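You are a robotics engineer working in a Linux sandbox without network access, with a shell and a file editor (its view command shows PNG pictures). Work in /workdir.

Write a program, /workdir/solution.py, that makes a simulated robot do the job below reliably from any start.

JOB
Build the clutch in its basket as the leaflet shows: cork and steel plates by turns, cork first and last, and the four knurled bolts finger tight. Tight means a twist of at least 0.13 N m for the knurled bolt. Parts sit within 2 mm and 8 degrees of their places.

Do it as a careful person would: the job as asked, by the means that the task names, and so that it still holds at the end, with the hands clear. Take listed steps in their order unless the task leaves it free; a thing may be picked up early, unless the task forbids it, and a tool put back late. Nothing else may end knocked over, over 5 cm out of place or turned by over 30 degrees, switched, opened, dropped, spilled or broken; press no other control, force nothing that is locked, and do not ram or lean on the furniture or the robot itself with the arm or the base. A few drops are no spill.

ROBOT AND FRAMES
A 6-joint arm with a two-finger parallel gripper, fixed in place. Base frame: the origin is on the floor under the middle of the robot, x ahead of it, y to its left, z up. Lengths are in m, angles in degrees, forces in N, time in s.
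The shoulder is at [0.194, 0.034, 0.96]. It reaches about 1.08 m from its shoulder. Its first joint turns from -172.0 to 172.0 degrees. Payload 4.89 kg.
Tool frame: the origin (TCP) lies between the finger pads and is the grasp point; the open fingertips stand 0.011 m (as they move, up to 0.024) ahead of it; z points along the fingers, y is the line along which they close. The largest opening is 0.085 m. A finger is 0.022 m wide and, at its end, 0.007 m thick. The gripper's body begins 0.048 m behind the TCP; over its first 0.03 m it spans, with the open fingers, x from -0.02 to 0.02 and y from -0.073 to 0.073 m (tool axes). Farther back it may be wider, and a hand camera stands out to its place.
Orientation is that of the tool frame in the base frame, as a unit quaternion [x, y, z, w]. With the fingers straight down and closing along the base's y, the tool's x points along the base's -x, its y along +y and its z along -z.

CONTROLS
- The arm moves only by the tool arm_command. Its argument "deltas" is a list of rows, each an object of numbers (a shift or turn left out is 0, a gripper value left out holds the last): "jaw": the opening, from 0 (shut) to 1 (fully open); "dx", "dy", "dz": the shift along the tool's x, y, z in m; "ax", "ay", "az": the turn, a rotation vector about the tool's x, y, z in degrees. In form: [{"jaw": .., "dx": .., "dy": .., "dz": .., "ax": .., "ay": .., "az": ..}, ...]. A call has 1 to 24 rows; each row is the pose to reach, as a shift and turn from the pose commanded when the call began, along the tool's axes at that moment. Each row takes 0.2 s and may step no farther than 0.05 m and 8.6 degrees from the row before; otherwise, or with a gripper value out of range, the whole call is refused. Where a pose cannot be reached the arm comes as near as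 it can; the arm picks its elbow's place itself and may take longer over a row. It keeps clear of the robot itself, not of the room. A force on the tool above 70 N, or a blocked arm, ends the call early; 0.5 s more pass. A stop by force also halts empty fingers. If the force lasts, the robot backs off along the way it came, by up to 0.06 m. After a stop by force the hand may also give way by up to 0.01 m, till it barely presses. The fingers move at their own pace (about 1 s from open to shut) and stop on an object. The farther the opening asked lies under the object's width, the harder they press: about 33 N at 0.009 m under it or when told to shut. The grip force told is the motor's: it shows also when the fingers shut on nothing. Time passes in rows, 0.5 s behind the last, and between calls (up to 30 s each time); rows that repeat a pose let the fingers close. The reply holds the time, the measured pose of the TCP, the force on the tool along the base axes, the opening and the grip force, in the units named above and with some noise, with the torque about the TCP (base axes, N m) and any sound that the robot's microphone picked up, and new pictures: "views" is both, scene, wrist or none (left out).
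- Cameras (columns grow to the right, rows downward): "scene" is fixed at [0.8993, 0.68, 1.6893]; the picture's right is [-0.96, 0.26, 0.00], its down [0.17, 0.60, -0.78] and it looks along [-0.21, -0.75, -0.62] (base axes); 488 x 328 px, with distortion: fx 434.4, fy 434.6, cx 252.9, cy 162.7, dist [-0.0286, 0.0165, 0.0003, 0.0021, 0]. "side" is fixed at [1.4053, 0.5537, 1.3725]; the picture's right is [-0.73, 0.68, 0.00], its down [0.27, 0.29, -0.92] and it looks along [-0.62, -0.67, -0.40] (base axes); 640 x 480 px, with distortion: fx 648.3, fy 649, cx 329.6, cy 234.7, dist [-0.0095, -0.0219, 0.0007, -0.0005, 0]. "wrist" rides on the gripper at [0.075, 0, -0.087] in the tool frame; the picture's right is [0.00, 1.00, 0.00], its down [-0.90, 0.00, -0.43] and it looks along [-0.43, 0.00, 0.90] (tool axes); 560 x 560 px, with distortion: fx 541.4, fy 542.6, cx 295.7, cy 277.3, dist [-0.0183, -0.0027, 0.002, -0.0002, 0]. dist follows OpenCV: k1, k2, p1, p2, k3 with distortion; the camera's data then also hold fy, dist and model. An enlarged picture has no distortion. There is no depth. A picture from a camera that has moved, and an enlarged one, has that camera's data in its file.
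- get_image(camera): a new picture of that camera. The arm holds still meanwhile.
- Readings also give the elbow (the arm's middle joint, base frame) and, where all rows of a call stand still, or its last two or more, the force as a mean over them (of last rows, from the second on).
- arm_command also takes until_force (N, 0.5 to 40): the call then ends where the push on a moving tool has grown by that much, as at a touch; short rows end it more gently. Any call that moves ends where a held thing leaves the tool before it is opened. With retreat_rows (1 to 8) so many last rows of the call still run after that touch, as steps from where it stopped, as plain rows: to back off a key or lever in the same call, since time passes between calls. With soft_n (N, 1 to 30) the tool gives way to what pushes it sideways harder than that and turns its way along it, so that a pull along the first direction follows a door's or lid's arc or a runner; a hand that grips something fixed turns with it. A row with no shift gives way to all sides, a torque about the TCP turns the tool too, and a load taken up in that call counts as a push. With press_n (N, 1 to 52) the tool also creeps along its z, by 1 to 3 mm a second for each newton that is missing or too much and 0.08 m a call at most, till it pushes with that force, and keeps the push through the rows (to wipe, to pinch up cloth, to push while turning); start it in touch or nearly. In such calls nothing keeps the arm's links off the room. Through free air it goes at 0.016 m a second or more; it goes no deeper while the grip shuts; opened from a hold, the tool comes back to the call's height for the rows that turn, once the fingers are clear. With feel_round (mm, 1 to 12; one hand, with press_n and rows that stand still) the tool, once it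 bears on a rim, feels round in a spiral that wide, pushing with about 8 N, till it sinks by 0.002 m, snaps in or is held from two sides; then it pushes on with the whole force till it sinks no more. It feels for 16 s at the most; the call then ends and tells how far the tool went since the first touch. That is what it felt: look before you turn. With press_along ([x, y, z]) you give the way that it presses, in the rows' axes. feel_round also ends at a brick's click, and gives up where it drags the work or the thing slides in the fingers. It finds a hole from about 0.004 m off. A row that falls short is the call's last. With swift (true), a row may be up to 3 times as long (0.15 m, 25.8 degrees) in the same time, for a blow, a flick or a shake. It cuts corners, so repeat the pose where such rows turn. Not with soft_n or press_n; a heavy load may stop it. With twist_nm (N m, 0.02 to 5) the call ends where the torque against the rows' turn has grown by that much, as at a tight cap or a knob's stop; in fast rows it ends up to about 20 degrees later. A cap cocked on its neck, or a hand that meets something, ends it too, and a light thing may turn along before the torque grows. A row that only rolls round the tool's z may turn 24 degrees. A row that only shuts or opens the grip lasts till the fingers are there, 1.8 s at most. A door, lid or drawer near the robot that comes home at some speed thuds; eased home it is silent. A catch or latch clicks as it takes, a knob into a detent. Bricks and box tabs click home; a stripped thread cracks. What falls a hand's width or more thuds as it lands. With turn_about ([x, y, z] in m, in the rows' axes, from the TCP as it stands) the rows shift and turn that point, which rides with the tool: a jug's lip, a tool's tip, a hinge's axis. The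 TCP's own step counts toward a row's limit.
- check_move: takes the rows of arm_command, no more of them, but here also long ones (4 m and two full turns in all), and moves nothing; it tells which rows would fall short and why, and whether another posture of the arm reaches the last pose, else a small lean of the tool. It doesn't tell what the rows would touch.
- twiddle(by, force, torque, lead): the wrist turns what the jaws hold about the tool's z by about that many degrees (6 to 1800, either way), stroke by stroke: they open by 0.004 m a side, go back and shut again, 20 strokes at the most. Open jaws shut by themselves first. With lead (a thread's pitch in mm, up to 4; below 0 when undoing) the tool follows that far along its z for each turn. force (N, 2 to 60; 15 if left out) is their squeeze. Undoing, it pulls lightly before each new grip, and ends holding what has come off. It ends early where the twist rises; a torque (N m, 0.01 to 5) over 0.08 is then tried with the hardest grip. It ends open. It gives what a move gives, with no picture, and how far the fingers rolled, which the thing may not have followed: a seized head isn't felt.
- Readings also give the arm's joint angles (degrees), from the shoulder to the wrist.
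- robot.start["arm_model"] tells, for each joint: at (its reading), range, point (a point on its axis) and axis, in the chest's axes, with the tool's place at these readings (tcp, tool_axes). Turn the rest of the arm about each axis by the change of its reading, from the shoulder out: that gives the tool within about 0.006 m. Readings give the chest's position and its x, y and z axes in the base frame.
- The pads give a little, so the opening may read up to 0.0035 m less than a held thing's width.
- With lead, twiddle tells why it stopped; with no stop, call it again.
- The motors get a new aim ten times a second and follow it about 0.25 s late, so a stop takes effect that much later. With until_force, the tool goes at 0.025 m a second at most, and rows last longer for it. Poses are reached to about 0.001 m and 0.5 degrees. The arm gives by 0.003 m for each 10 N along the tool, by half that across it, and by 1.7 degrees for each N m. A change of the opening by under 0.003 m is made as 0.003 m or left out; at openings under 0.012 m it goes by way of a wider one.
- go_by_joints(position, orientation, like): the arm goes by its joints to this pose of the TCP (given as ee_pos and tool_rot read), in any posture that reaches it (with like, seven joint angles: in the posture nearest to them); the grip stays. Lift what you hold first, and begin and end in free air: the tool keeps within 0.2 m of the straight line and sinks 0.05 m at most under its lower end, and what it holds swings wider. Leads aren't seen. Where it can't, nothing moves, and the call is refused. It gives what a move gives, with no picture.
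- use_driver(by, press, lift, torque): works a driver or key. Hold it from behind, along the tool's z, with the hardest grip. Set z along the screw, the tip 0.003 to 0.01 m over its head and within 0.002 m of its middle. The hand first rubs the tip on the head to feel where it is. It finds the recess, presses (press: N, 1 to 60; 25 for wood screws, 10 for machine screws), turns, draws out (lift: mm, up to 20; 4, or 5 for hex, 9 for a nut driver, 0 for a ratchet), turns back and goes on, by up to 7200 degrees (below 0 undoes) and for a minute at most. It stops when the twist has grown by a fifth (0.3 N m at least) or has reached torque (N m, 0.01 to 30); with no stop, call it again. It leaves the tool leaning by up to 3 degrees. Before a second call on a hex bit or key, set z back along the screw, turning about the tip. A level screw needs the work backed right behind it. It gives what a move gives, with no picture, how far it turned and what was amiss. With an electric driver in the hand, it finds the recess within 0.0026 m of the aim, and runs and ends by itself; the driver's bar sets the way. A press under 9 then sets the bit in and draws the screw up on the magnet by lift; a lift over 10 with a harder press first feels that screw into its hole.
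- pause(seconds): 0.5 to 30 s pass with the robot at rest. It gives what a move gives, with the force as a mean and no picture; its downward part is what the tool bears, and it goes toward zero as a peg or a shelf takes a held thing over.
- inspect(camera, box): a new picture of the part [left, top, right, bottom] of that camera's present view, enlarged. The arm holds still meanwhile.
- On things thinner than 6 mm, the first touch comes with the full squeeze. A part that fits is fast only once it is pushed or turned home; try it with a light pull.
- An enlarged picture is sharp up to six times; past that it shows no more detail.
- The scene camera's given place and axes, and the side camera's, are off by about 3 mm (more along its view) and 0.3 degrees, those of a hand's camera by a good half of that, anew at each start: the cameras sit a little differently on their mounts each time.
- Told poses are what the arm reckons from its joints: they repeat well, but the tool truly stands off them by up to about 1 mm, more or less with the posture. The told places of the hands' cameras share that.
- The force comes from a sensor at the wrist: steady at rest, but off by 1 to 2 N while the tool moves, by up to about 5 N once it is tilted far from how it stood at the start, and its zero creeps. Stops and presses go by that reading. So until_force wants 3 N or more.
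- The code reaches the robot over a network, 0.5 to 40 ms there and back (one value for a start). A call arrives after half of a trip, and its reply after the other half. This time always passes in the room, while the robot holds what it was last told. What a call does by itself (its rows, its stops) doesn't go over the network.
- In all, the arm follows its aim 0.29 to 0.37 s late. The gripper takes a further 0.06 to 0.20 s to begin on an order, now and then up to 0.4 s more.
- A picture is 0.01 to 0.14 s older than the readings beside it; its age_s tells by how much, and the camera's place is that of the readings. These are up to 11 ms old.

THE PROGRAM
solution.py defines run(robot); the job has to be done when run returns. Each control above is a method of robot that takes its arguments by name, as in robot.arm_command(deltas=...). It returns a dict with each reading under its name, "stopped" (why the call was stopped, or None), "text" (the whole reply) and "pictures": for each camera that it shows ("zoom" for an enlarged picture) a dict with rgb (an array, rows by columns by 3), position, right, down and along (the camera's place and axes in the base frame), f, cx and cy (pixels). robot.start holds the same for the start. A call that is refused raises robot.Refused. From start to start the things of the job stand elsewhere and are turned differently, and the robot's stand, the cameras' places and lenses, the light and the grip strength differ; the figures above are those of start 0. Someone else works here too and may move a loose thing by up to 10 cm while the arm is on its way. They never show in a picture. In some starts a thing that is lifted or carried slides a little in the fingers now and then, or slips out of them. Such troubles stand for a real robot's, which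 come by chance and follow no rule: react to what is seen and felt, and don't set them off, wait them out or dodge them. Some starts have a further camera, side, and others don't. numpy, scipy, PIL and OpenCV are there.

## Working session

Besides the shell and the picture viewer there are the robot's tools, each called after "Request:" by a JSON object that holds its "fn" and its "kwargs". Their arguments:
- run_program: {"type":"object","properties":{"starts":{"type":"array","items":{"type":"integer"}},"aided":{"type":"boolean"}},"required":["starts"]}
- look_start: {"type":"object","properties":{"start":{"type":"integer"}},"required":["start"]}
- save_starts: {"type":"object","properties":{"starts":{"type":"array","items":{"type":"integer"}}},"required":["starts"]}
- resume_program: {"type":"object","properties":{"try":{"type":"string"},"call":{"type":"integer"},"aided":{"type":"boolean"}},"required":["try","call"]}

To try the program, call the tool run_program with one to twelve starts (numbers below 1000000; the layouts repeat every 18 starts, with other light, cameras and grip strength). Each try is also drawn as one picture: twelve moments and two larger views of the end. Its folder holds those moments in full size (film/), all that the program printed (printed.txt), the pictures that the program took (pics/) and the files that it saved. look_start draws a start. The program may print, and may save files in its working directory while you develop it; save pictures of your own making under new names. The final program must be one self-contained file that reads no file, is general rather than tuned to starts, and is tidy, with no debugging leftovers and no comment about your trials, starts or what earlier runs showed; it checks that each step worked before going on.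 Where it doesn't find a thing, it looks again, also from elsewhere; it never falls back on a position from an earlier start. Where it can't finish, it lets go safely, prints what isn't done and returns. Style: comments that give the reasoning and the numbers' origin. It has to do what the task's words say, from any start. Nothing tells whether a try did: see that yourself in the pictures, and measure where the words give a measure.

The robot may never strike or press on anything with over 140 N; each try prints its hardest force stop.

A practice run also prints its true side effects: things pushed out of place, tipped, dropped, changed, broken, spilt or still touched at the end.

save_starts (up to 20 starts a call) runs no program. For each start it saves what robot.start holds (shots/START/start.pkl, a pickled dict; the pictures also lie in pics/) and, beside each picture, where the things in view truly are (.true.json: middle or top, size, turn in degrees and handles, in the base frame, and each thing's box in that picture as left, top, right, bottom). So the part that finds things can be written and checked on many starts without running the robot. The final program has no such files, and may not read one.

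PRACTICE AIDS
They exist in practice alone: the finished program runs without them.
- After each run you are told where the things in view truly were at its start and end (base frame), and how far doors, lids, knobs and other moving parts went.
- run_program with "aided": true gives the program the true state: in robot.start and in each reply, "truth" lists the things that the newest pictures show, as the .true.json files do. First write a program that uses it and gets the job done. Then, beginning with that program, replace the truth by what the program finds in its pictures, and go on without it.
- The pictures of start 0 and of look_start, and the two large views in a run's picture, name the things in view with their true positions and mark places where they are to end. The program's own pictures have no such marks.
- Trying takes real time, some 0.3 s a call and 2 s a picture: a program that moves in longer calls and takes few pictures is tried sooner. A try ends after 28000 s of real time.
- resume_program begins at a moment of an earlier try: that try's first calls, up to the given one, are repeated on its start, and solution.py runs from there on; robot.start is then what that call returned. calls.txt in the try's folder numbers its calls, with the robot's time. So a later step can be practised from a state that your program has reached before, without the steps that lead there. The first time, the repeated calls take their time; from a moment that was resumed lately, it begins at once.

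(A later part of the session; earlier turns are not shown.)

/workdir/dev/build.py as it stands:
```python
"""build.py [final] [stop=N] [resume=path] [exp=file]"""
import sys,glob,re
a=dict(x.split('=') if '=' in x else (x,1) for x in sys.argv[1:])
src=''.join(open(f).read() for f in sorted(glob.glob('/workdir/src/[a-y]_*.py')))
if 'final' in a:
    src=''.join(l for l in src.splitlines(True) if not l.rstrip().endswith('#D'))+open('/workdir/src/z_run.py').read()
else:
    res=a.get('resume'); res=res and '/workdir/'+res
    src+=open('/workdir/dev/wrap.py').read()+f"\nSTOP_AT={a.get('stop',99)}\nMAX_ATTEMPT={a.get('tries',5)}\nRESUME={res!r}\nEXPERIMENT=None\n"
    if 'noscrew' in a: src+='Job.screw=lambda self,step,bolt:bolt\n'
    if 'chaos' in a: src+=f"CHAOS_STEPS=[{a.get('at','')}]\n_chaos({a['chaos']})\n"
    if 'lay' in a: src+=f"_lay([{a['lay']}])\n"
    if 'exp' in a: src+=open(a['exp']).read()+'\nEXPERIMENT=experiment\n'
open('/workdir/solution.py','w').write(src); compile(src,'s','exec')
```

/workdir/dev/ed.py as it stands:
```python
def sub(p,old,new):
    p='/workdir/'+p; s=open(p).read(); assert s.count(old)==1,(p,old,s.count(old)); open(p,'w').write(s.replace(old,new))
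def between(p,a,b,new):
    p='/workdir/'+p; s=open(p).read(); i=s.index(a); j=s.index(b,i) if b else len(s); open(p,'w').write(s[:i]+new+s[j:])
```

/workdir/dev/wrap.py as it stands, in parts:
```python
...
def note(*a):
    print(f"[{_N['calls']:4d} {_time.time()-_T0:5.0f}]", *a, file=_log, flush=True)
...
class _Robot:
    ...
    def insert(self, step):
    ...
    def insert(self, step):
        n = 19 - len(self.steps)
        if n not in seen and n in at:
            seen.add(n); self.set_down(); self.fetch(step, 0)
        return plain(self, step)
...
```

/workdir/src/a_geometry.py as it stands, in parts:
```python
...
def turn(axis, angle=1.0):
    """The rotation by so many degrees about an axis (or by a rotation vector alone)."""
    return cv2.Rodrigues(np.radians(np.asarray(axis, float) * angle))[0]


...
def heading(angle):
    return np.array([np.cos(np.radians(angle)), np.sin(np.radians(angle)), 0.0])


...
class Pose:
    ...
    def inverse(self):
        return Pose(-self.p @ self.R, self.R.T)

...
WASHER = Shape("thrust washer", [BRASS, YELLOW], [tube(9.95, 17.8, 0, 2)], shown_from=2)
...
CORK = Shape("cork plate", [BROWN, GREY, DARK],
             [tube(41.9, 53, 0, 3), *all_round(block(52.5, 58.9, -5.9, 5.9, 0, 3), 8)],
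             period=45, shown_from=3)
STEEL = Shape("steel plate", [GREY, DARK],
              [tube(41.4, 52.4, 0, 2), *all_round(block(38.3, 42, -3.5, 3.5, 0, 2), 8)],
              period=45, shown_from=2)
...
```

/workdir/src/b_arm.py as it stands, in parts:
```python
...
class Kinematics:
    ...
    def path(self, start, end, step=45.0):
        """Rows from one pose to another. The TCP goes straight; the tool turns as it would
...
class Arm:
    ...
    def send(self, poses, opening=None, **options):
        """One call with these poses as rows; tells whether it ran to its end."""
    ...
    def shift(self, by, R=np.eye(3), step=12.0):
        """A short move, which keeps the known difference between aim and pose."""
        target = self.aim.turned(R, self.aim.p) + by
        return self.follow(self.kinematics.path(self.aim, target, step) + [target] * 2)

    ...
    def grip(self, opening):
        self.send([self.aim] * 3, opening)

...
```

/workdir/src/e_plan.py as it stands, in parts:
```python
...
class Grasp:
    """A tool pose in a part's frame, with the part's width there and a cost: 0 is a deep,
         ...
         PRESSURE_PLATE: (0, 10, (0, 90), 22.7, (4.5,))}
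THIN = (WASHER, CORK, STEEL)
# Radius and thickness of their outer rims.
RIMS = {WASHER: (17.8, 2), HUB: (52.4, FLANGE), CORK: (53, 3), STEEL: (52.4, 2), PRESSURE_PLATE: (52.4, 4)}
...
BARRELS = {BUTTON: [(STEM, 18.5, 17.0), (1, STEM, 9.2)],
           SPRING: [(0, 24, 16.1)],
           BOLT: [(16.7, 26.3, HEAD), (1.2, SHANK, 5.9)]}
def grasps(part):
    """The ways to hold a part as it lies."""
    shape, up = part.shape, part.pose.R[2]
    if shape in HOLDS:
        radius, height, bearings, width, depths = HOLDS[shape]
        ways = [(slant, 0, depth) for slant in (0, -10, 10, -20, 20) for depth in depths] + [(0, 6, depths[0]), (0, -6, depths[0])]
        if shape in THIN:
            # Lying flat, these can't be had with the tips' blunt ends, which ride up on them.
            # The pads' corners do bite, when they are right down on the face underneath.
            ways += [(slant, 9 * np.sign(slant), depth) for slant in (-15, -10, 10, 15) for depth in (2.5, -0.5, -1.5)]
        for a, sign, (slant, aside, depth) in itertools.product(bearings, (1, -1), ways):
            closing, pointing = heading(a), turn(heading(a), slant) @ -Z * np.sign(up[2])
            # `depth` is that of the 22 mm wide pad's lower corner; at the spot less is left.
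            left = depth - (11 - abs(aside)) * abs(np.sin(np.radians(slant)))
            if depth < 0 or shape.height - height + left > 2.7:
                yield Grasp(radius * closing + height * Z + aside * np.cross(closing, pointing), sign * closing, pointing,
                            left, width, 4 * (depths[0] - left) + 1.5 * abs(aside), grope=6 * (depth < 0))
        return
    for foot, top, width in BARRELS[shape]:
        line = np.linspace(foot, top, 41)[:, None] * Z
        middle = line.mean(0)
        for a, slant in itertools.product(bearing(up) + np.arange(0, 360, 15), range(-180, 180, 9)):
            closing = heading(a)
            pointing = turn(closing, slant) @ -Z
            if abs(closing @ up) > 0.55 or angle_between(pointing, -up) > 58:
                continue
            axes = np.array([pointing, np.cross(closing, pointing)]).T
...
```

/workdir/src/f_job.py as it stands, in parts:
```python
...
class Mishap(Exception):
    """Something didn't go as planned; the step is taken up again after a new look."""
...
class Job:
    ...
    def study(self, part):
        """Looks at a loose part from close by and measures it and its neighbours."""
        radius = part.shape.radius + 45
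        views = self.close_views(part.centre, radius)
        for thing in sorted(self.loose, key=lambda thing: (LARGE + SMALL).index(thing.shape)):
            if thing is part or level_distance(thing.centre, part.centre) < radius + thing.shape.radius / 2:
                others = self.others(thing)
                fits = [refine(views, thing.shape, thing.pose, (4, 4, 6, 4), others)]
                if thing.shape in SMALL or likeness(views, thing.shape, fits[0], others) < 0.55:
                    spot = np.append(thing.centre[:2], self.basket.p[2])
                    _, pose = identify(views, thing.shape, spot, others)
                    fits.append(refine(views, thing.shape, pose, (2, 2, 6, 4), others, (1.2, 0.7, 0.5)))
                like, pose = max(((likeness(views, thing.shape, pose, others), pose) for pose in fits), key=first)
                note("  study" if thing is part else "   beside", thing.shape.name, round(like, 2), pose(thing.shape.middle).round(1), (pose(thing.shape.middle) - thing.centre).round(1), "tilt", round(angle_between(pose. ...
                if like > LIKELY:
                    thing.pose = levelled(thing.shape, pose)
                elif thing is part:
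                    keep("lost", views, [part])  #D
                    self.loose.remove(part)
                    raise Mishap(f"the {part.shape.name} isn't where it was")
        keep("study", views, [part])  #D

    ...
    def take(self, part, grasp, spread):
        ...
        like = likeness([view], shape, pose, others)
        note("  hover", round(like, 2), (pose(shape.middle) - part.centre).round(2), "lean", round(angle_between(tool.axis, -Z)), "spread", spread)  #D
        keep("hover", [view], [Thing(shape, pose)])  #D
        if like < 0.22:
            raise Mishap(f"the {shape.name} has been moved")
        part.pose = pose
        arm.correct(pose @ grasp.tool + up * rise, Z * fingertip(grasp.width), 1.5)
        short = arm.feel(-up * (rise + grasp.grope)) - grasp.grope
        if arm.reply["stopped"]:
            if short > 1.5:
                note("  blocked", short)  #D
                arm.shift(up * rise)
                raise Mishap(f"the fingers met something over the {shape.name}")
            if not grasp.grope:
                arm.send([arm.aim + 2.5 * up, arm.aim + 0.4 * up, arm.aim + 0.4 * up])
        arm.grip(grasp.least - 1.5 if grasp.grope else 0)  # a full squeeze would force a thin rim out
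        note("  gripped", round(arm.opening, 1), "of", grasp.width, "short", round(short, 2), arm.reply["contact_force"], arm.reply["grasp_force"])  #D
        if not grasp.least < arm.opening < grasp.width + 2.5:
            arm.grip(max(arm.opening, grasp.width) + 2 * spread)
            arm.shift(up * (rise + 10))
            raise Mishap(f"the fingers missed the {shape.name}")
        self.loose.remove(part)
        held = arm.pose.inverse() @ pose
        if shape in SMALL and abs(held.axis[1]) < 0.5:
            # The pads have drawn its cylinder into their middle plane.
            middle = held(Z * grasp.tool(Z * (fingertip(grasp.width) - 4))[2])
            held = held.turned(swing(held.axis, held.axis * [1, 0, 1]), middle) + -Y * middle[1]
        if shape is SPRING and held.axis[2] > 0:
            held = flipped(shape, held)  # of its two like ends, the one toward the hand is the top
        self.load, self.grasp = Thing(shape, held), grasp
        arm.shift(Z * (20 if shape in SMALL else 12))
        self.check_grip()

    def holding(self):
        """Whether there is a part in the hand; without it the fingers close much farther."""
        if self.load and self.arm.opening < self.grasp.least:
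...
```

```bash
cd /workdir && cat src/a_geometry.py
```

```text
"""Builds the clutch in its basket, in the leaflet's order: thrust washer, hub, cork and steel
plates by turns (cork first and last), pressure plate, thrust button, four springs, four bolts.

Every part is found by fitting a model of its edges to pictures of the hand camera, is measured
once more between the fingers just before it goes in, and is looked at after it was let go.

Lengths are in mm and angles in degrees; only the calls to the robot are in metres.
"""
import collections
import copy
import functools
import itertools
import operator

import cv2
import numpy as np
from scipy import ndimage
from scipy.spatial import cKDTree
from scipy.spatial.transform import Rotation

cv2.setNumThreads(1)

# --------------------------------------------------------------------------------------------
# Poses
# --------------------------------------------------------------------------------------------

X, Y, Z = np.eye(3)
first = operator.itemgetter(0)


def unit(v):
    return v / np.maximum(np.linalg.norm(v, axis=-1, keepdims=True), 1e-9)


def turn(axis, angle=1.0):
    """The rotation by so many degrees about an axis (or by a rotation vector alone)."""
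    return cv2.Rodrigues(np.radians(np.asarray(axis, float) * angle))[0]


def turn_vector(R):
    return Rotation.from_matrix(R).as_rotvec(degrees=True)


def heading(angle):
    return np.array([np.cos(np.radians(angle)), np.sin(np.radians(angle)), 0.0])


def bearing(v):
    return np.degrees(np.arctan2(v[1], v[0]))


def angle_between(a, b):
    return np.degrees(np.arccos(np.clip(unit(a) @ unit(b), -1, 1)))


def swing(a, b):
    """The shortest rotation that takes direction a to direction b."""
    axis = np.cross(a, b)
    return turn(unit(axis) if np.linalg.norm(axis) > 1e-9 else X, angle_between(a, b))


def wrap(angle, period=360.0):
    return (angle + period / 2) % period - period / 2


def level_distance(a, b):
    return float(np.hypot(a[0] - b[0], a[1] - b[1]))


class Pose:
    """A place p with axes R; calling it takes points from its own frame to the outer one."""

    def __init__(self, p=(0, 0, 0), R=np.eye(3)):
        self.p, self.R = np.array(p, float), R

    def __call__(self, points):
        return np.asarray(points, float) @ self.R.T + self.p

    def __matmul__(self, other):
        return Pose(self(other.p), self.R @ other.R)

    def __add__(self, shift):
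        return Pose(self.p + shift, self.R)

    def inverse(self):
        return Pose(-self.p @ self.R, self.R.T)

    def local(self, points):
        return (points - self.p) @ self.R

    def turned(self, R, about):
        return Pose(about + R @ (self.p - about), R @ self.R)

    @property
    def axis(self):
        return self.R[:, 2]

    @property
    def yaw(self):
        return bearing(self.R[:, 0])


def upright(p, yaw=0.0):
    return Pose(p, turn(Z, yaw))


# --------------------------------------------------------------------------------------------
# Shapes
# --------------------------------------------------------------------------------------------
# A body is a grid of points (corners of a cross-section by stations along a sweep) that closes
# on itself in both directions.

def revolved(section, at=(0, 0), stations=72):
    """The body that a cross-section of (radius, height) corners sweeps round an upright axis."""
    r, z = np.array(section, float).T[:, :, None]
    a = np.linspace(0, 2 * np.pi, stations, endpoint=False)
    return np.stack([at[0] + r * np.cos(a), at[1] + r * np.sin(a), z + 0 * a], -1)


def tube(inner, outer, foot, top, at=(0, 0), stations=72):
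    return revolved([(inner, foot), (outer, foot), (outer, top), (inner, top)], at, stations)


def capped(grid):
    """Closes an open sweep by drawing each end together in its middle."""
    ends = [np.broadcast_to(grid[:, [i]].mean(0), grid[:, :1].shape) for i in (0, -1)]
    return np.concatenate([ends[0], grid, ends[1]], 1)


def block(x0, x1, y0, y1, foot, top):
    corners = [(x0, foot), (x1, foot), (x1, top), (x0, top)]
    return capped(np.array([[(x, y, z) for y in (y0, y1)] for x, z in corners], float))


def between_slots(section):
    """An eighth of a wall with slots every 45 degrees; corners are (radius, height, half slot)."""
    r, z, half = np.array(section, float).T[:, :, None]
    edge = np.arcsin(half / r)
    a = edge + np.linspace(0, 1, 9) * (np.pi / 4 - 2 * edge)
    return capped(np.stack([r * np.cos(a), r * np.sin(a), z + 0 * a], -1))


def all_round(body, count):
    return [body @ turn(Z, 360 * i / count).T for i in range(count)]


def patch_points(grid, spacing):
    """Points all over the faces of a body."""
    corners = [grid, np.roll(grid, -1, 0), np.roll(grid, -1, 1), np.roll(grid, (-1, -1), (0, 1))]
    points = []
    for a, b, c, d in zip(*corners):
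        u = np.linspace(0, 1, int(np.linalg.norm(b - a, axis=1).max() / spacing) + 2)
        v = np.linspace(0, 1, int(np.linalg.norm([c - a, d - b], axis=2).max() / spacing) + 2)
        u, v = u[:, None, None, None], v[:, None, None]
        points.append(((1 - v) * (a + u * (b - a)) + v * (c + u * (d - c))).reshape(-1, 3))
    return np.concatenate(points)


def edge_samples(grid, spacing):
    """Rows of (point, direction, normal of one face, normal of the other) along a body's edges."""
    across, along = np.roll(grid, -1, 0), np.roll(grid, -1, 1)
    area = np.cross(np.roll(across, -1, 1) - grid, along - across)
    normal = unit(area) * np.sign((area * grid).sum())
    rows = []
    for end, axis in ((along, 0), (across, 1)):
        a, b, n, m = (v.reshape(-1, 3) for v in (grid, end, normal, np.roll(normal, 1, axis)))
        length = np.linalg.norm(b - a, axis=1)
        real = (length > 0.1) & (abs(n).sum(1) > 0.5) & (abs(m).sum(1) > 0.5)
        for i in np.flatnonzero(real & ((n * m).sum(1) < 0.99999)):
            count = max(1, round(length[i] / spacing))
            for t in (np.arange(count) + 0.5) / count:
                rows.append([a[i] + t * (b[i] - a[i]), (b[i] - a[i]) / length[i], n[i], m[i]])
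    return np.array(rows)


class Shape:
    """A rigid thing's edges (to find it in pictures) and volume (what it hides and blocks).

    `period` is the turn about its axis after which it looks the same, 0 for a round thing.
    `plain` bodies add volume but no edges; `holes` are bores right through. Edges below
    `shown_from` don't count: the narrow sides of plates and boards lie in shadow or mirror it.
    """

    def __init__(self, name, colours, bodies, period=0, plain=(), holes=(), shown_from=0):
        self.name, self.colours, self.period = name, colours, period
        corners = np.concatenate([b.reshape(-1, 3) for b in [*bodies, *plain]])
        self.radius = np.hypot(corners[:, 0], corners[:, 1]).max()
        self.height = corners[:, 2].max()
        self.middle = Z * self.height / 2

        # None of the shapes has a gap along its axis, so two height maps hold the volume.
        self.cell = max(self.radius / 130, 0.2)
        self.size = 2 * int(self.radius / self.cell) + 5
        self.foot = np.full(self.size ** 2, np.inf)
        self.top = -self.foot
        for body in [*bodies, *plain]:
            points = patch_points(body, 0.65 * self.cell)
            np.minimum.at(self.foot, self.cell_of(points), points[:, 2])
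            np.maximum.at(self.top, self.cell_of(points), points[:, 2])
        for hole in holes:
            self.top[self.cell_of(patch_points(hole, 0.65 * self.cell))] = -np.inf

        spacing = float(np.clip(self.radius / 25, 0.8, 3.0))
        edges = np.concatenate([edge_samples(body, spacing) for body in bodies])
        point, _, n, m = edges.transpose(1, 0, 2)
        # Where bodies join, an edge of one lies in the face of the other and doesn't show.
        out = min(2 * self.cell, 1.5)
        buried = self.holds(point + out * (n - 0.4 * m)) | self.holds(point + out * (m - 0.4 * n))
        edges = edges[~buried & (point[:, 2] > shown_from - 0.1)]
        # A bore's wall faces inward.
        inward = np.array([[1, 1, 1], [1, 1, 1], [-1, -1, 1], [-1, -1, 1]])
        self.edges = np.concatenate([edges, *[edge_samples(h, spacing) * inward for h in holes]])

        self.mesh = float(np.clip(self.radius / 25, 1.5, max(2.5, self.height / 25)))
        skin = np.concatenate([patch_points(b, 0.8 * self.mesh) for b in [*bodies, *plain]])
        self.skin = skin[np.unique(np.round(skin / self.mesh), axis=0, return_index=True)[1]]
        for hole in holes:
            self.skin = self.skin[np.isfinite(self.top[self.cell_of(self.skin)])]
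        # In random order, so that the first few are a fair sample.
        self.edges, self.skin = map(np.random.default_rng(0).permutation, (self.edges, self.skin))

    def cell_of(self, points):
        ij = np.rint(points[..., :2] / self.cell).astype(int) + self.size // 2
        ij = np.clip(ij, 0, self.size - 1)
        return ij[..., 0] * self.size + ij[..., 1]

    def holds(self, points):
        cell, z = self.cell_of(points), points[..., 2]
        return (z > self.foot[cell]) & (z < self.top[cell])

    def blocks(self, rays):
        """Which rays (rows of points) pass through it, also between two of their points."""
        middle, half = (rays[:, 1:] + rays[:, :-1]) / 2, abs(np.diff(rays[..., 2])) / 2
        cell, z = self.cell_of(middle), middle[..., 2]
        return ((z + half > self.foot[cell]) & (z - half < self.top[cell])).any(1)

    def carrying(self, things, shown):
        """This shape with upright things on it, as one. Only those of the `shown` shapes add
        their edges; the others sit too loosely to be measured by."""
        whole = copy.copy(self)
        across = self.cell * (np.arange(self.size) - self.size // 2)
        cells = np.array(list(itertools.product(across, across, [0])))
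        for thing in things:
            shape, pose = thing.shape, thing.pose
            cell = shape.cell_of(pose.local(cells))
            whole.foot = np.minimum(whole.foot, shape.foot[cell] + pose.p[2])
            whole.top = np.maximum(whole.top, shape.top[cell] + pose.p[2])
            whole.skin = np.concatenate([whole.skin, thing.skin])
            if shape in shown:
                edges = shape.edges @ pose.R.T + np.outer([1, 0, 0, 0], pose.p)
                whole.edges = np.concatenate([whole.edges, edges])
        point, _, n, m = whole.edges.transpose(1, 0, 2)
        whole.edges = whole.edges[~whole.holds(point + 2 * self.cell * unit(n + m))]
        whole.edges, whole.skin = map(np.random.default_rng(0).permutation, (whole.edges, whole.skin))
        return whole


class Thing:
    def __init__(self, shape, pose, sure=1.0):
        self.shape, self.pose, self.sure = shape, pose, sure

    @property
    def centre(self):
        return self.pose(self.shape.middle)

    @property
    def skin(self):
        return self.pose(self.shape.skin)


UNSEEN, GREEN, WOOD, BROWN, BRASS, YELLOW, GREY, DARK, BLACK, RED, MIXED = range(11)

# All dimensions were measured in close pictures taken from several sides. A shape's origin is
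# the middle of its foot, as it stands in the finished clutch.
POSTS = [26.0 * heading(45 + 90 * i) for i in range(4)]
POST_TOP, FLANGE = 48.0, 4.0
BASE_SIDE = 139.4
BASKET_FLOOR, BASKET_RIM = 33.6, 67.5
BOARD_TOP, RAIL_TOP = 8.0, 18.0

BASKET = Shape(
    "basket", [GREY, DARK, RED, BLACK],
    [block(-69.7, 69.7, -69.7, 69.7, 0, 7.3), tube(0, 58.55, 22, BASKET_FLOOR),
     block(-6.9, 6.9, -6.9, 6.9, BASKET_FLOOR, 53),
     revolved([(0, 53), (6.6, 53), (4.5, 56.9), (0, 56.9)], stations=36),
     *all_round(between_slots([(54.5, BASKET_FLOOR, 6.63), (58.55, BASKET_FLOOR, 6.63),
                               (58.55, 63, 6.63), (58.55, BASKET_RIM, 9.4),
                               (56.4, BASKET_RIM, 9.4), (54.5, 63, 6.63)]), 8)],
    period=90, plain=[tube(0, 67, 7.3, 22)])
WASHER = Shape("thrust washer", [BRASS, YELLOW], [tube(9.95, 17.8, 0, 2)], shown_from=2)
HUB = Shape(
    "hub", [GREY, DARK],
    [tube(33.1, 52.4, 0, FLANGE), tube(33.1, 36.7, FLANGE, 24),
     *all_round(between_slots([(36.7, FLANGE, 4.25), (40.5, FLANGE, 4.25), (40.5, 20.5, 4.25),
                               (39, 24, 6.2), (36.7, 24, 6.2)]), 8),
     *all_round(block(7.25, 9, -7.25, 7.25, 0, 15.5), 4),
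     *[tube(3.1, 4.9, FLANGE, POST_TOP, at, 24) for at in POSTS]],
    period=90, plain=[tube(10.3, 33.1, 0, FLANGE), tube(9, 14.2, FLANGE, 15.6)])
CORK = Shape("cork plate", [BROWN, GREY, DARK],
             [tube(41.9, 53, 0, 3), *all_round(block(52.5, 58.9, -5.9, 5.9, 0, 3), 8)],
             period=45, shown_from=3)
STEEL = Shape("steel plate", [GREY, DARK],
              [tube(41.4, 52.4, 0, 2), *all_round(block(38.3, 42, -3.5, 3.5, 0, 2), 8)],
              period=45, shown_from=2)
PRESSURE_PLATE = Shape("pressure plate", [BRASS, YELLOW],
                       [tube(0, 52.45, 0, 4), tube(5, 11.35, 4, 15.5, stations=48)], 90,
                       holes=[tube(0, 5.7, 0, 4, at, 32) for at in POSTS])
STEM = 11.0
BUTTON = Shape("thrust button", [GREY, DARK, BLACK],
               [revolved([(0, 0), (3.6, 0), (4.6, 1), (4.6, STEM), (0, STEM)], stations=36),
                revolved([(0, STEM), (8.5, STEM), (8.5, 18.2), (8.2, 18.9), (7.5, 19.2), (0, 21.2)], stations=48)])
# A coil of round wire shows the outline of a tube with rounded ends.
SPRING = Shape("spring", [YELLOW, BRASS], [revolved(
    [1.17 * heading(a)[:2] + (6.88, z) for z, start in ((21.9, 0), (1.9, 180))
     for a in start + np.linspace(0, 180, 7)], stations=48)])
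# An M6 bolt drops 8 mm into its post; six turns then bring its head down on the spring.
HEAD, SHANK, LEAD_IN, THREAD, PITCH = 18.0, 16.0, 8.0, 6.0, 1.0
BOLT = Shape("bolt", [BLACK, DARK],
             [revolved([(0, 0), (1.8, 0), (2.95, 1.2), (2.95, SHANK), (0, SHANK)], stations=24),
              revolved([(0, SHANK), (8.3, SHANK), (9, 17.2), (9, 25.8), (8.3, 27), (0, 27)], stations=48)])


def board(length, width, fittings, period=180):
    plank = block(-length / 2, length / 2, -width / 2, width / 2, 0, BOARD_TOP)
    return Shape("board", [WOOD], [plank, *fittings], period, shown_from=BOARD_TOP)


RACK = board(280, 240, [block(-138, 138, y - 3, y + 3, BOARD_TOP, RAIL_TOP) for y in (-98, -46, 46, 98)])
WASHER_BOARD = board(229, 44, [block(-90.5, -78.5, -20, 20, BOARD_TOP, RAIL_TOP),
                               tube(4.9, 11, BOARD_TOP, 28, (84.5, 0), 24)], period=360)
PEG_BOARD = board(200, 44, [tube(0, 3.8, BOARD_TOP, 18, (x, 0), 24) for x in (-75, -25, 25, 75)])
BOLT_BOARD = board(200, 44, [tube(3.2, 9.1, BOARD_TOP, 27, (x, 0), 24) for x in (-75, -25, 25, 75)])
# An A3 sheet that leans back by 27 degrees; its origin is the middle of its lower edge.
LEAFLET = Shape("leaflet", [GREY], [capped(np.array(
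    [[(x, y, z) for y in (-212, 212)] for x, z in ((-160, 0), (0, 0), (-130, 270), (-140, 270))], float))])
```

```bash
cd /workdir && cat > /tmp/e1.py <<'EOF'
import sys; sys.path.insert(0,'dev')
from ed import *
sub('src/e_plan.py','''THIN = (WASHER, CORK, STEEL)
''','''DICE = np.random.default_rng(0)
''')
between('src/e_plan.py','''        ways = [(slant, 0, depth) for slant in (0, -10, 10, -20, 20)''','''    for foot, top, width in BARRELS[shape]:''','''        ways = list(itertools.product((0, -10, 10, -20, 20), [0], depths)) + [(0, 6, depths[0]), (0, -6, depths[0])]
        # For a part that lies flat, the fingers go right down on the face underneath. Their blunt
        # ends then bite on a cork plate's 3 mm but ride up on 2 mm; that takes a pad's corner.
        if shape is CORK:
            ways += [(0, 0, -0.5)]
        elif shape in (WASHER, STEEL):
            ways += [(slant, 10.5 * np.sign(slant), depth) for slant in (-15, -10, 10, 15) for depth in (2.5, -0.5, -1.5)]
        for a, sign, (slant, aside, depth) in itertools.product(bearings, (1, -1), ways):
            closing, pointing = heading(a), turn(heading(a), slant) @ -Z * np.sign(up[2])
            # `depth` is that of the 22 mm wide pad's lower corner; at the spot less is left.
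            left = depth - (11 - abs(aside)) * abs(np.sin(np.radians(slant)))
            point = radius * closing + height * Z + aside * np.cross(closing, pointing)
            cost = 4 * (depths[0] - left) + 1.5 * abs(aside)
            if depth < 0:
                # Such a hold may miss, and chance keeps the next try from being the same.
                yield Grasp(point, sign * closing, pointing, left, width, cost + DICE.uniform(0, 8), grope=6)
            elif shape.height - height + left > 2.7:
                yield Grasp(point, sign * closing, pointing, left, width, cost)
        return
''')
sub('src/f_job.py','''        if arm.reply["stopped"]:
            if short > 1.5:
                note("  blocked", short)  #D
                arm.shift(up * rise)
                raise Mishap(f"the fingers met something over the {shape.name}")
            if not grasp.grope:
                arm.send([arm.aim + 2.5 * up, arm.aim + 0.4 * up, arm.aim + 0.4 * up])
        arm.grip(grasp.least - 1.5 if grasp.grope else 0)  # a full squeeze would force a thin rim out
''','''        held = arm.pose.inverse() @ pose
        if arm.reply["stopped"]:
            if short > 1.5:
                note("  blocked", short)  #D
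                arm.shift(up * rise)
                raise Mishap(f"the fingers met something over the {shape.name}")
            if grasp.grope:
                arm.send([arm.aim + -2.5 * up] * 2)  # about 8 N more keep the tips down as they shut
            else:
                arm.send([arm.aim + 2.5 * up, arm.aim + 0.4 * up, arm.aim + 0.4 * up])
                held = arm.pose.inverse() @ pose
        arm.grip(0)
''')
sub('src/f_job.py','''        self.loose.remove(part)
        held = arm.pose.inverse() @ pose
''','''        self.loose.remove(part)
''')
EOF
cat dev/ed.py; python3 /tmp/e1.py && sed -n 108,135p src/e_plan.py && python3 dev/build.py noscrew stop=6 tries=4 lay=0,2,3,4,5 && cat dev/wrap.py
```

```text
def sub(p,old,new):
    p='/workdir/'+p; s=open(p).read(); assert s.count(old)==1,(p,old,s.count(old)); open(p,'w').write(s.replace(old,new))
def between(p,a,b,new):
    p='/workdir/'+p; s=open(p).read(); i=s.index(a); j=s.index(b,i) if b else len(s); open(p,'w').write(s[:i]+new+s[j:])
    """The ways to hold a part as it lies."""
    shape, up = part.shape, part.pose.R[2]
    if shape in HOLDS:
        radius, height, bearings, width, depths = HOLDS[shape]
        ways = list(itertools.product((0, -10, 10, -20, 20), [0], depths)) + [(0, 6, depths[0]), (0, -6, depths[0])]
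        # For a part that lies flat, the fingers go right down on the face underneath. Their blunt
        # ends then bite on a cork plate's 3 mm but ride up on 2 mm; that takes a pad's corner.
        if shape is CORK:
            ways += [(0, 0, -0.5)]
        elif shape in (WASHER, STEEL):
            ways += [(slant, 10.5 * np.sign(slant), depth) for slant in (-15, -10, 10, 15) for depth in (2.5, -0.5, -1.5)]
        for a, sign, (slant, aside, depth) in itertools.product(bearings, (1, -1), ways):
            closing, pointing = heading(a), turn(heading(a), slant) @ -Z * np.sign(up[2])
            # `depth` is that of the 22 mm wide pad's lower corner; at the spot less is left.
            left = depth - (11 - abs(aside)) * abs(np.sin(np.radians(slant)))
            point = radius * closing + height * Z + aside * np.cross(closing, pointing)
            cost = 4 * (depths[0] - left) + 1.5 * abs(aside)
            if depth < 0:
                # Such a hold may miss, and chance keeps the next try from being the same.
                yield Grasp(point, sign * closing, pointing, left, width, cost + DICE.uniform(0, 8), grope=6)
            elif shape.height - height + left > 2.7:
                yield Grasp(point, sign * closing, pointing, left, width, cost)
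        return
    for foot, top, width in BARRELS[shape]:
        line = np.linspace(foot, top, 41)[:, None] * Z
        middle = line.mean(0)
        for a, slant in itertools.product(bearing(up) + np.arange(0, 360, 15), range(-180, 180, 9)):
            closing = heading(a)


import pickle as _pk, time as _time, copyreg as _cr, traceback as _tb
np.set_printoptions(suppress=True, linewidth=200)
_log = open('log.txt', 'a'); _T0 = _time.time(); _N = {'calls': 0, 'keep': 0}
def note(*a):
    print(f"[{_N['calls']:4d} {_time.time()-_T0:5.0f}]", *a, file=_log, flush=True)
def _shape_by_name(n): return globals()[n]
_SH = {id(v): k for k, v in list(globals().items()) if isinstance(v, Shape)}
class _P(_pk.Pickler):
    def persistent_id(self, o):
        if isinstance(o, Shape) and id(o) in _SH: return ('S', _SH[id(o)])
        if isinstance(o, _Robot): return ('R',)
        if isinstance(o, type) and o.__name__ in globals() and globals()[o.__name__] is o: return ('S', o.__name__)
class _U(_pk.Unpickler):
    def persistent_load(self, p): return globals()[p[1]] if p[0] == 'S' else _N['robot']
def keep(tag, views, things):
    _N['keep'] += 1
    d = dict(views=[dict(jpg=cv2.imencode('.png', v.rgb)[1], f=v.f, c=v.centre, told=v.told, camera=v.camera, opening=v.opening, cast=v.cast) for v in views], things=[t if id(t.shape) in _SH else Thing(BASKET if t.shape.name == 'basket' else HUB, t.pose) for t in things])
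    with open(f"k{_N['keep']:03d}_{tag}.pkl", 'wb') as f: _P(f).dump(d)
    note('     kept', f"k{_N['keep']:03d}_{tag}") if 0 else 0
def checkpoint(job, attempt=0):
    n = 19 - len(job.steps)
    if not attempt: note(f"== step {n} {job.steps[0].shape.name if job.steps else ''} k{_N['keep']} clock {job.arm.reply['clock']:.0f}")
    with open(f"cp{_N['calls']:04d}.pkl", 'wb') as f: _P(f).dump((job, _N['keep'], attempt))
    if n >= STOP_AT or attempt >= MAX_ATTEMPT: raise SystemExit
class _Robot:
    def __init__(self, r): self.r = r; self.start = r.start; self.Refused = r.Refused
    def __getattr__(self, name):
        def call(**k):
            out = getattr(self.r, name)(**k); _N['calls'] += 1
            if out.get('stopped') and 'until_force' not in k: note('  STOPPED', name, out['stopped'])
            return out
        return call
def _build(job, attempt):
    if not job.groups:
        job.find_basket(); job.survey(0 * Z)
    while job.steps:
        if attempt:
            for number in range(attempt, ATTEMPTS):
                try: job.attempt(job.steps[0], number); break
                except Mishap as m: note("MISHAP", m, "k", _N["keep"]); checkpoint(job, number + 1)
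            else: raise SystemExit
            attempt = 0
        else:
            checkpoint(job); job.do(job.steps[0])
        job.steps.pop(0)
    job.finish()
def run(robot):
    import resource
    robot = _N['robot'] = _Robot(robot); attempt = 0
    if RESUME:
        job, _N['keep'], *a = _U(open(RESUME, 'rb')).load(); _N['calls'] = int(RESUME[-8:-4]); attempt = a[0] if a else 0
        job.steps = leaflet_steps()[19 - len(job.steps):]
    else: job = Job(robot)
    try: EXPERIMENT(job) if EXPERIMENT else _build(job, attempt)
    except SystemExit: pass
    except Exception: note(_tb.format_exc()); print(_tb.format_exc()[-150:])
    note('END steps left', len(job.steps), 'clock', job.arm.reply['clock'], 'cpu', round(_time.process_time()), 'MB', resource.getrusage(0).ru_maxrss // 1024)
    print('steps left', len(job.steps))
def _chaos(p):
    plain = Job.insert; seen = set()
    def insert(self, step):
        n = len(self.steps); rng = np.random.default_rng(int(abs(self.basket.p[0]) * 100) + 1000003 * n)
        if n not in seen and rng.random() < p and (not CHAOS_STEPS or 19 - n in CHAOS_STEPS):
            seen.add(n); arm, load = self.arm, self.load
            _, place = plan_release(self.room(), arm.aim, load.pose.inverse(), arm.opening, spins(step.shape, self.seat(step) + step.drop * Z))
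            clear = max(step.entry, max(t.skin[:, 2].max() for t in self.clutch) - self.seat(step).p[2]) + 14
            off = unit((arm.aim.p - self.basket.p) * [1, 1, 0]) * rng.uniform(5, 55)
            self.go((place + (clear - step.drop) * Z + off) @ load.pose.inverse()); arm.grip(arm.opening + 25); self.load = None
            note('  DROPPED', step.shape.name, (self.basket.R.T @ off).round()); raise Mishap('forced drop')
        return plain(self, step)
    Job.insert = insert
def _lay(at):
    plain = Job.insert; seen = set()
    def insert(self, step):
        n = 19 - len(self.steps)
        if n not in seen and n in at:
            seen.add(n); self.set_down(); self.fetch(step, 0)
        return plain(self, step)
    Job.insert = insert
```

Request:
{"fn": "run_program", "kwargs": {"starts": [0,3,4,5]}}

```text
start 0: the program ran to its end; ended at 529 s after 293 calls; force stops 0; side effects: none; picture: runs/043_start0/film.png
truly, at the start (base frame, m): thrust washer middle [0.736, -0.545, 0.759], turned -135.0 degrees; clutch hub middle [0.475, -0.412, 0.764], turned 167.0 degrees; pressure plate middle [0.394, -0.767, 0.766], turned -157.0 degrees; cork plate middle [0.691, -0.177, 0.759], turned -135.0 degrees; steel plate middle [0.384, -0.554, 0.759], turned -135.0 degrees; cork plate middle [0.585, -0.283, 0.759], turned -135.0 degrees; steel plate middle [0.278, -0.66, 0.759], turned -135.0 degrees; cork plate middle [0.793, -0.279, 0.759], turned -135.0 degrees; steel plate middle [0.486, -0.655, 0.759], turned -135.0 degrees; cork plate middle [0.687, -0.385, 0.759], turned -135.0 degrees; thrust button middle [0.351, -0.644, 0.758], turned -61.0 degrees; clutch spring middle [0.872, -0.1, 0.752], turned -84.0 degrees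; clutch spring middle [0.74, -0.073, 0.752], turned 120.0 degrees; clutch spring middle [0.959, -0.333, 0.752], turned 38.0 degrees; clutch spring middle [0.819, -0.053, 0.752], turned -172.0 degrees; knurled bolt middle [0.136, -0.811, 0.749], turned -135.0 degrees
truly, at the end (base frame, m): thrust washer middle [0.597, -0.527, 0.775], turned -151.0 degrees; clutch hub middle [0.598, -0.527, 0.8], turned 135.0 degrees; pressure plate middle [0.394, -0.767, 0.766], turned -157.0 degrees; cork plate middle [0.691, -0.177, 0.759], turned -135.0 degrees; steel plate middle [0.384, -0.554, 0.759], turned -135.0 degrees; cork plate middle [0.598, -0.526, 0.783], turned -135.0 degrees; steel plate middle [0.278, -0.66, 0.759], turned -135.0 degrees; cork plate middle [0.674, -0.447, 0.771], turned -177.0 degrees; steel plate middle [0.486, -0.655, 0.759], turned -135.0 degrees; cork plate middle [0.687, -0.385, 0.759], turned -135.0 degrees; thrust button middle [0.351, -0.644, 0.758], turned -61.0 degrees; clutch spring middle [0.872, -0.1, 0.752], turned -84.0 degrees; clutch spring middle [0.74, -0.073, 0.752], turned 120.0 degrees; clutch spring middle [0.959, -0.333, 0.752], turned 38.0 degrees; clutch spring middle [0.819, -0.053, 0.752], turned -172.0 degrees; knurled bolt middle [0.136, -0.811, 0.749], turned -135.0 degrees
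cork plate: a move ended early (stopped in row 17: the held thing left the tool; the commanded pose is now the measured one)
cork plate: the cork plate isn't in its seat
cork plate: the cork plate isn't in its seat
cork plate: the cork plate isn't in its seat
steps left 17

start 3: the program ran to its end; ended at 560 s after 332 calls; force stops 0; side effects: none; picture: runs/043_start3/film.png
truly, at the start (base frame, m): thrust washer middle [0.729, -0.577, 0.759], turned -139.0 degrees; clutch hub middle [0.502, -0.389, 0.764], turned -129.0 degrees; pressure plate middle [0.38, -0.715, 0.766], turned 70.0 degrees; cork plate middle [0.73, -0.207, 0.759], turned -135.0 degrees; steel plate middle [0.392, -0.533, 0.759], turned -137.0 degrees; cork plate middle [0.624, -0.313, 0.759], turned -135.0 degrees; steel plate middle [0.282, -0.635, 0.759], turned -137.0 degrees; cork plate middle [0.832, -0.309, 0.759], turned -135.0 degrees; steel plate middle [0.49, -0.638, 0.759], turned -137.0 degrees; cork plate middle [0.726, -0.415, 0.759], turned -135.0 degrees; thrust button middle [0.413, -0.843, 0.75], turned -134.0 degrees; clutch spring middle [0.961, -0.247, 0.752], turned -121.0 degrees; clutch spring middle [0.863, -0.405, 0.752], turned 117.0 degrees; clutch spring middle [0.564, -0.252, 0.752], turned 179.0 degrees; clutch spring middle [0.937, -0.069, 0.752], turned -8.0 degrees; knurled bolt middle [0.134, -0.747, 0.749], turned -59.0 degrees
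truly, at the end (base frame, m): thrust washer middle [0.597, -0.527, 0.775], turned -138.0 degrees; clutch hub middle [0.598, -0.527, 0.8], turned -135.0 degrees; pressure plate middle [0.38, -0.715, 0.766], turned 70.0 degrees; cork plate middle [0.598, -0.527, 0.786], turned -135.0 degrees; steel plate middle [0.598, -0.527, 0.784], turned -135.0 degrees; cork plate middle [0.624, -0.313, 0.759], turned -135.0 degrees; steel plate middle [0.598, -0.527, 0.789], turned -90.0 degrees; cork plate middle [0.598, -0.527, 0.781], turned 180.0 degrees; steel plate middle [0.491, -0.421, 0.741], turned -135.0 degrees; cork plate middle [0.726, -0.415, 0.759], turned -135.0 degrees; thrust button middle [0.413, -0.843, 0.75], turned -134.0 degrees; clutch spring middle [0.961, -0.247, 0.752], turned -121.0 degrees; clutch spring middle [0.863, -0.405, 0.752], turned 117.0 degrees; clutch spring middle [0.564, -0.252, 0.752], turned 179.0 degrees; clutch spring middle [0.937, -0.069, 0.752], turned -8.0 degrees; knurled bolt middle [0.134, -0.747, 0.749], turned -59.0 degrees
steel plate: the fingers missed the steel plate
steel plate: the fingers met something over the steel plate
steps left 13

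start 4: the program ran to its end; ended at 608 s after 364 calls; force stops 0; side effects: none; picture: runs/043_start4/film.png
truly, at the start (base frame, m): thrust washer middle [0.611, 0.459, 0.759], turned -39.0 degrees; clutch hub middle [0.441, 0.234, 0.764], turned -38.0 degrees; pressure plate middle [0.786, 0.146, 0.766], turned 26.0 degrees; cork plate middle [0.246, 0.473, 0.759], turned -47.0 degrees; steel plate middle [0.579, 0.125, 0.759], turned -42.0 degrees; cork plate middle [0.349, 0.363, 0.759], turned -47.0 degrees; steel plate middle [0.691, 0.024, 0.759], turned -42.0 degrees; cork plate middle [0.352, 0.571, 0.759], turned -47.0 degrees; steel plate middle [0.675, 0.232, 0.759], turned -42.0 degrees; cork plate middle [0.454, 0.461, 0.759], turned -47.0 degrees; thrust button middle [0.863, 0.253, 0.75], turned -108.0 degrees; clutch spring middle [0.318, 0.74, 0.752], turned -11.0 degrees; clutch spring middle [0.113, 0.603, 0.752], turned -1.0 degrees; clutch spring middle [0.243, 0.65, 0.76], turned -171.0 degrees; clutch spring middle [0.192, 0.4, 0.752], turned -178.0 degrees; knurled bolt middle [0.73, -0.093, 0.749], turned -149.0 degrees
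truly, at the end (base frame, m): thrust washer middle [0.562, 0.35, 0.775], turned -40.0 degrees; clutch hub middle [0.562, 0.35, 0.8], turned -45.0 degrees; pressure plate middle [0.786, 0.146, 0.766], turned 26.0 degrees; cork plate middle [0.246, 0.473, 0.759], turned -47.0 degrees; steel plate middle [0.562, 0.35, 0.789], turned -45.0 degrees; cork plate middle [0.562, 0.35, 0.786], turned -90.0 degrees; steel plate middle [0.562, 0.35, 0.784], turned 0.0 degrees; cork plate middle [0.562, 0.35, 0.781], turned -90.0 degrees; steel plate middle [0.675, 0.232, 0.759], turned -42.0 degrees; cork plate middle [0.454, 0.461, 0.759], turned -47.0 degrees; thrust button middle [0.863, 0.253, 0.75], turned -108.0 degrees; clutch spring middle [0.318, 0.74, 0.752], turned -11.0 degrees; clutch spring middle [0.113, 0.603, 0.752], turned -1.0 degrees; clutch spring middle [0.243, 0.65, 0.76], turned -171.0 degrees; clutch spring middle [0.192, 0.4, 0.752], turned -178.0 degrees; knurled bolt middle [0.73, -0.093, 0.749], turned -149.0 degrees
thrust washer: the fingers missed the thrust washer
thrust washer: no clear way
thrust washer: no clear way
steps left 13

start 5: the program ran to its end; ended at 655 s after 379 calls; force stops 0; side effects: none; picture: runs/043_start5/film.png
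truly, at the start (base frame, m): thrust washer middle [0.699, -0.461, 0.759], turned -132.0 degrees; clutch hub middle [0.396, -0.309, 0.764], turned -101.0 degrees; pressure plate middle [0.351, -0.638, 0.767], turned 133.0 degrees; cork plate middle [0.66, -0.136, 0.759], turned -135.0 degrees; steel plate middle [0.313, -0.483, 0.759], turned -135.0 degrees; cork plate middle [0.554, -0.243, 0.759], turned -135.0 degrees; steel plate middle [0.207, -0.589, 0.759], turned -135.0 degrees; cork plate middle [0.762, -0.238, 0.759], turned -135.0 degrees; steel plate middle [0.415, -0.585, 0.759], turned -135.0 degrees; cork plate middle [0.655, -0.344, 0.759], turned -135.0 degrees; thrust button middle [0.33, -0.492, 0.758], turned 78.0 degrees; clutch spring middle [0.596, -0.068, 0.752], turned -125.0 degrees; clutch spring middle [0.856, -0.283, 0.752], turned -80.0 degrees; clutch spring middle [0.811, -0.466, 0.752], turned 112.0 degrees; clutch spring middle [0.766, -0.435, 0.752], turned 37.0 degrees; knurled bolt middle [0.079, -0.668, 0.749], turned -6.0 degrees
truly, at the end (base frame, m): thrust washer middle [0.527, -0.456, 0.775], turned -106.0 degrees; clutch hub middle [0.527, -0.456, 0.8], turned -135.0 degrees; pressure plate middle [0.351, -0.638, 0.767], turned 133.0 degrees; cork plate middle [0.66, -0.136, 0.759], turned -135.0 degrees; steel plate middle [0.527, -0.456, 0.784], turned -90.0 degrees; cork plate middle [0.554, -0.243, 0.759], turned -135.0 degrees; steel plate middle [0.527, -0.456, 0.789], turned -135.0 degrees; cork plate middle [0.526, -0.456, 0.781], turned -180.0 degrees; steel plate middle [0.415, -0.585, 0.759], turned -135.0 degrees; cork plate middle [0.527, -0.456, 0.786], turned -135.0 degrees; thrust button middle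 [0.33, -0.492, 0.758], turned 78.0 degrees; clutch spring middle [0.596, -0.068, 0.752], turned -125.0 degrees; clutch spring middle [0.856, -0.283, 0.752], turned -80.0 degrees; clutch spring middle [0.811, -0.466, 0.752], turned 112.0 degrees; clutch spring middle [0.766, -0.435, 0.752], turned 37.0 degrees; knurled bolt middle [0.079, -0.668, 0.749], turned -6.0 degrees
thrust washer: a part slipped out of the fingers
thrust washer: the fingers missed the thrust washer
thrust washer: a move ended early (stopped in row 8: the held thing left the tool; the commanded pose is now the measured one)
steps left 13
```

```bash
cd /workdir && grep -v "beside" runs/043_start0/log.txt | cut -c1-190 | tail -60
```

```text
[ 212   476]    spring [741. -71. 739.] 0.6 [741. -70. 752.] 0.88
[ 212   477]    spring [ 943. -321.  739.] 0.22 [ 959. -331.  751.] 0.97
[ 212   478]    bolt [ 208. -833.  739.] 0.98 [ 214. -832.  747.] 0.76
[ 212   478]    bolt [ 222. -754.  739.] 0.97 [ 222. -754.  764.] 0.93
[ 212   479]    bolt [ 143. -802.  739.] 0.96 [ 138. -809.  747.] 0.89
[ 212   480]    bolt [ 224. -874.  739.] 0.95 [ 230. -875.  750.] 0.62
[ 212   481]    bolt [ 235. -860.  739.] 0.43 [ 229. -872.  753.] 0.43
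[ 212   481]    bolt [ 220. -819.  739.] 0.4 [ 214. -832.  748.] 0.73
[ 212   482]    bolt [ 215. -857.  739.] 0.32 [ 222. -867.  762.] 0.31
[ 212   483]    thrust button [ 354. -639.  739.] 0.99 [ 352. -642.  756.] 0.62
[ 212   483] survey 12 furniture 6 missing {'cork plate': 2}
[ 216   530]   fallen cork plate 0.85 [ 0.   1.6 66.6] tilt 20
[ 220   550]   study cork plate 0.77 [ 597.1 -525.9  805.5] [-0.1  0.  -0. ] tilt 20.4
[ 220   551]    grasp cost 5.4 of 112
[ 222   553]   hover 0.8 [-0.06  0.09  0.06] lean 20 spread 4.5
[ 225   559]   gripped 18.5 of 18.5 short 0.0 [-1.3, 0.1, 0.4] 33.1
[ 228   566]   load 0.79 moved [ 0.29 -0.12 -0.37] [ 0.2  0.9 -0.1]
[ 228   566]   aim [-0.49  0.77 57.62] [0.7 0.8 0.1]
[ 230   573]   load 0.84 moved [-0.05  0.12 -0.09] [-0.3 -0.3 -0.1]
[ 230   573]   aim [ 0.18  0.06 36.49] [0.8 0.4 0.2]
[ 232   582]   end 31.2 drop 31.4 True [0.1, -1.1, 1.5]
[ 238   593]   seat 0.29 [ 0.18 -0.41 -0.11] [ 4.2 -1.9  0.4]
[ 238   593] MISHAP the cork plate isn't in its seat k 33
[ 242   598]   seat 0.31 [ 0.53 -0.44 -0.18] [ 4.9 -1.5  0.4]
[ 267   628]    pressure plate [ 395. -766.  739.] 0.97 [ 395. -765.  764.] 0.77
[ 267   628]    cork plate [ 691. -174.  740.] 0.97 [ 692. -175.  757.] 0.68
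[ 267   628]    cork plate [ 687. -382.  739.] 0.88 [ 688. -383.  757.] 0.59
[ 267   629]    cork plate [ 666. -474.  739.] 0.3 [ 666. -465.  772.] 0.24
[ 267   629]    steel plate [ 385. -552.  739.] 1.0 [ 385. -551.  757.] 0.95
[ 267   630]    steel plate [ 279. -658.  739.] 1.0 [ 279. -658.  757.] 0.91
[ 267   630]    steel plate [ 487. -654.  739.] 1.0 [ 487. -653.  757.] 0.92
[ 267   631]    spring [ 959. -331.  739.] 0.97 [ 959. -330.  751.] 0.97
[ 267   631]    spring [872. -98. 740.] 0.84 [872. -98. 751.] 0.85
[ 267   632]    spring [819. -52. 740.] 0.75 [820. -50. 751.] 0.83
[ 267   633]    spring [741. -71. 740.] 0.64 [740. -71. 752.] 0.84
[ 267   633]    spring [ 943. -321.  739.] 0.27 [ 957. -329.  755.] 0.8
[ 267   634]    bolt [ 221. -753.  739.] 0.97 [ 222. -754.  765.] 0.95
[ 267   635]    bolt [ 143. -803.  739.] 0.96 [ 138. -809.  747.] 0.85
[ 267   636]    bolt [ 209. -834.  739.] 0.95 [ 214. -833.  747.] 0.81
[ 267   637]    bolt [ 223. -873.  739.] 0.93 [ 230. -876.  750.] 0.74
[ 267   638]    thrust button [ 354. -643.  739.] 1.0 [ 354. -643.  756.] 0.54
[ 267   639]    thrust button [ 719. -501.  739.] 0.4 [ 716. -500.  769.] 0.15
[ 267   640]    thrust button [ 738. -458.  739.] 0.38 [ 733. -457.  765.] 0.15
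[ 267   641]    thrust button [ 624. -451.  739.] 0.38 [ 620. -460.  771.] 0.16
[ 267   642]    thrust button [ 628. -419.  739.] 0.31 [ 630. -422.  774.] 0.14
[ 267   642]    thrust button [ 645. -577.  739.] 0.29 [ 643. -580.  755.] 0.37
[ 267   642] survey 12 furniture 6 missing {'cork plate': 2}
[ 271   676]   fallen cork plate 0.86 [ 0.4  0.4 60.4] tilt 16
[ 275   692]   study cork plate 0.87 [ 598. -525.  800.] [0.  0.  0.3] tilt 15.7
[ 275   692]    grasp cost 4.0 of 112
[ 277   695]   hover 0.79 [-0.09  0.07  0.01] lean 16 spread 4.5
[ 280   700]   gripped 18.7 of 18.5 short 0.0 [-0.4, 1.5, 0.2] 32.8
[ 283   709]   load 0.75 moved [ 0.47 -0.06  1.03] [-1.  -2.3 -0.4]
[ 283   709]   aim [-0.13 -0.22 56.13] [-1.  -2.4  0.5]
[ 285   712]   load 0.79 moved [-0.11  0.09  0.73] [-1.1 -0.4 -0.4]
[ 285   712]   aim [ 0.29  0.19 36.52] [ 0.7 -1.2  0.3]
[ 287   719]   end 22.0 drop 31.4 False [-1.0, 0.1, 0.3]
[ 293   727]   seat 0.9 [ 0.06 -0.74  0.87] [-2.   0.6  0.1]
[ 293   727] MISHAP the cork plate isn't in its seat k 41
[ 293   727] END steps left 17 clock 529.1 cpu 158 MB 294
```

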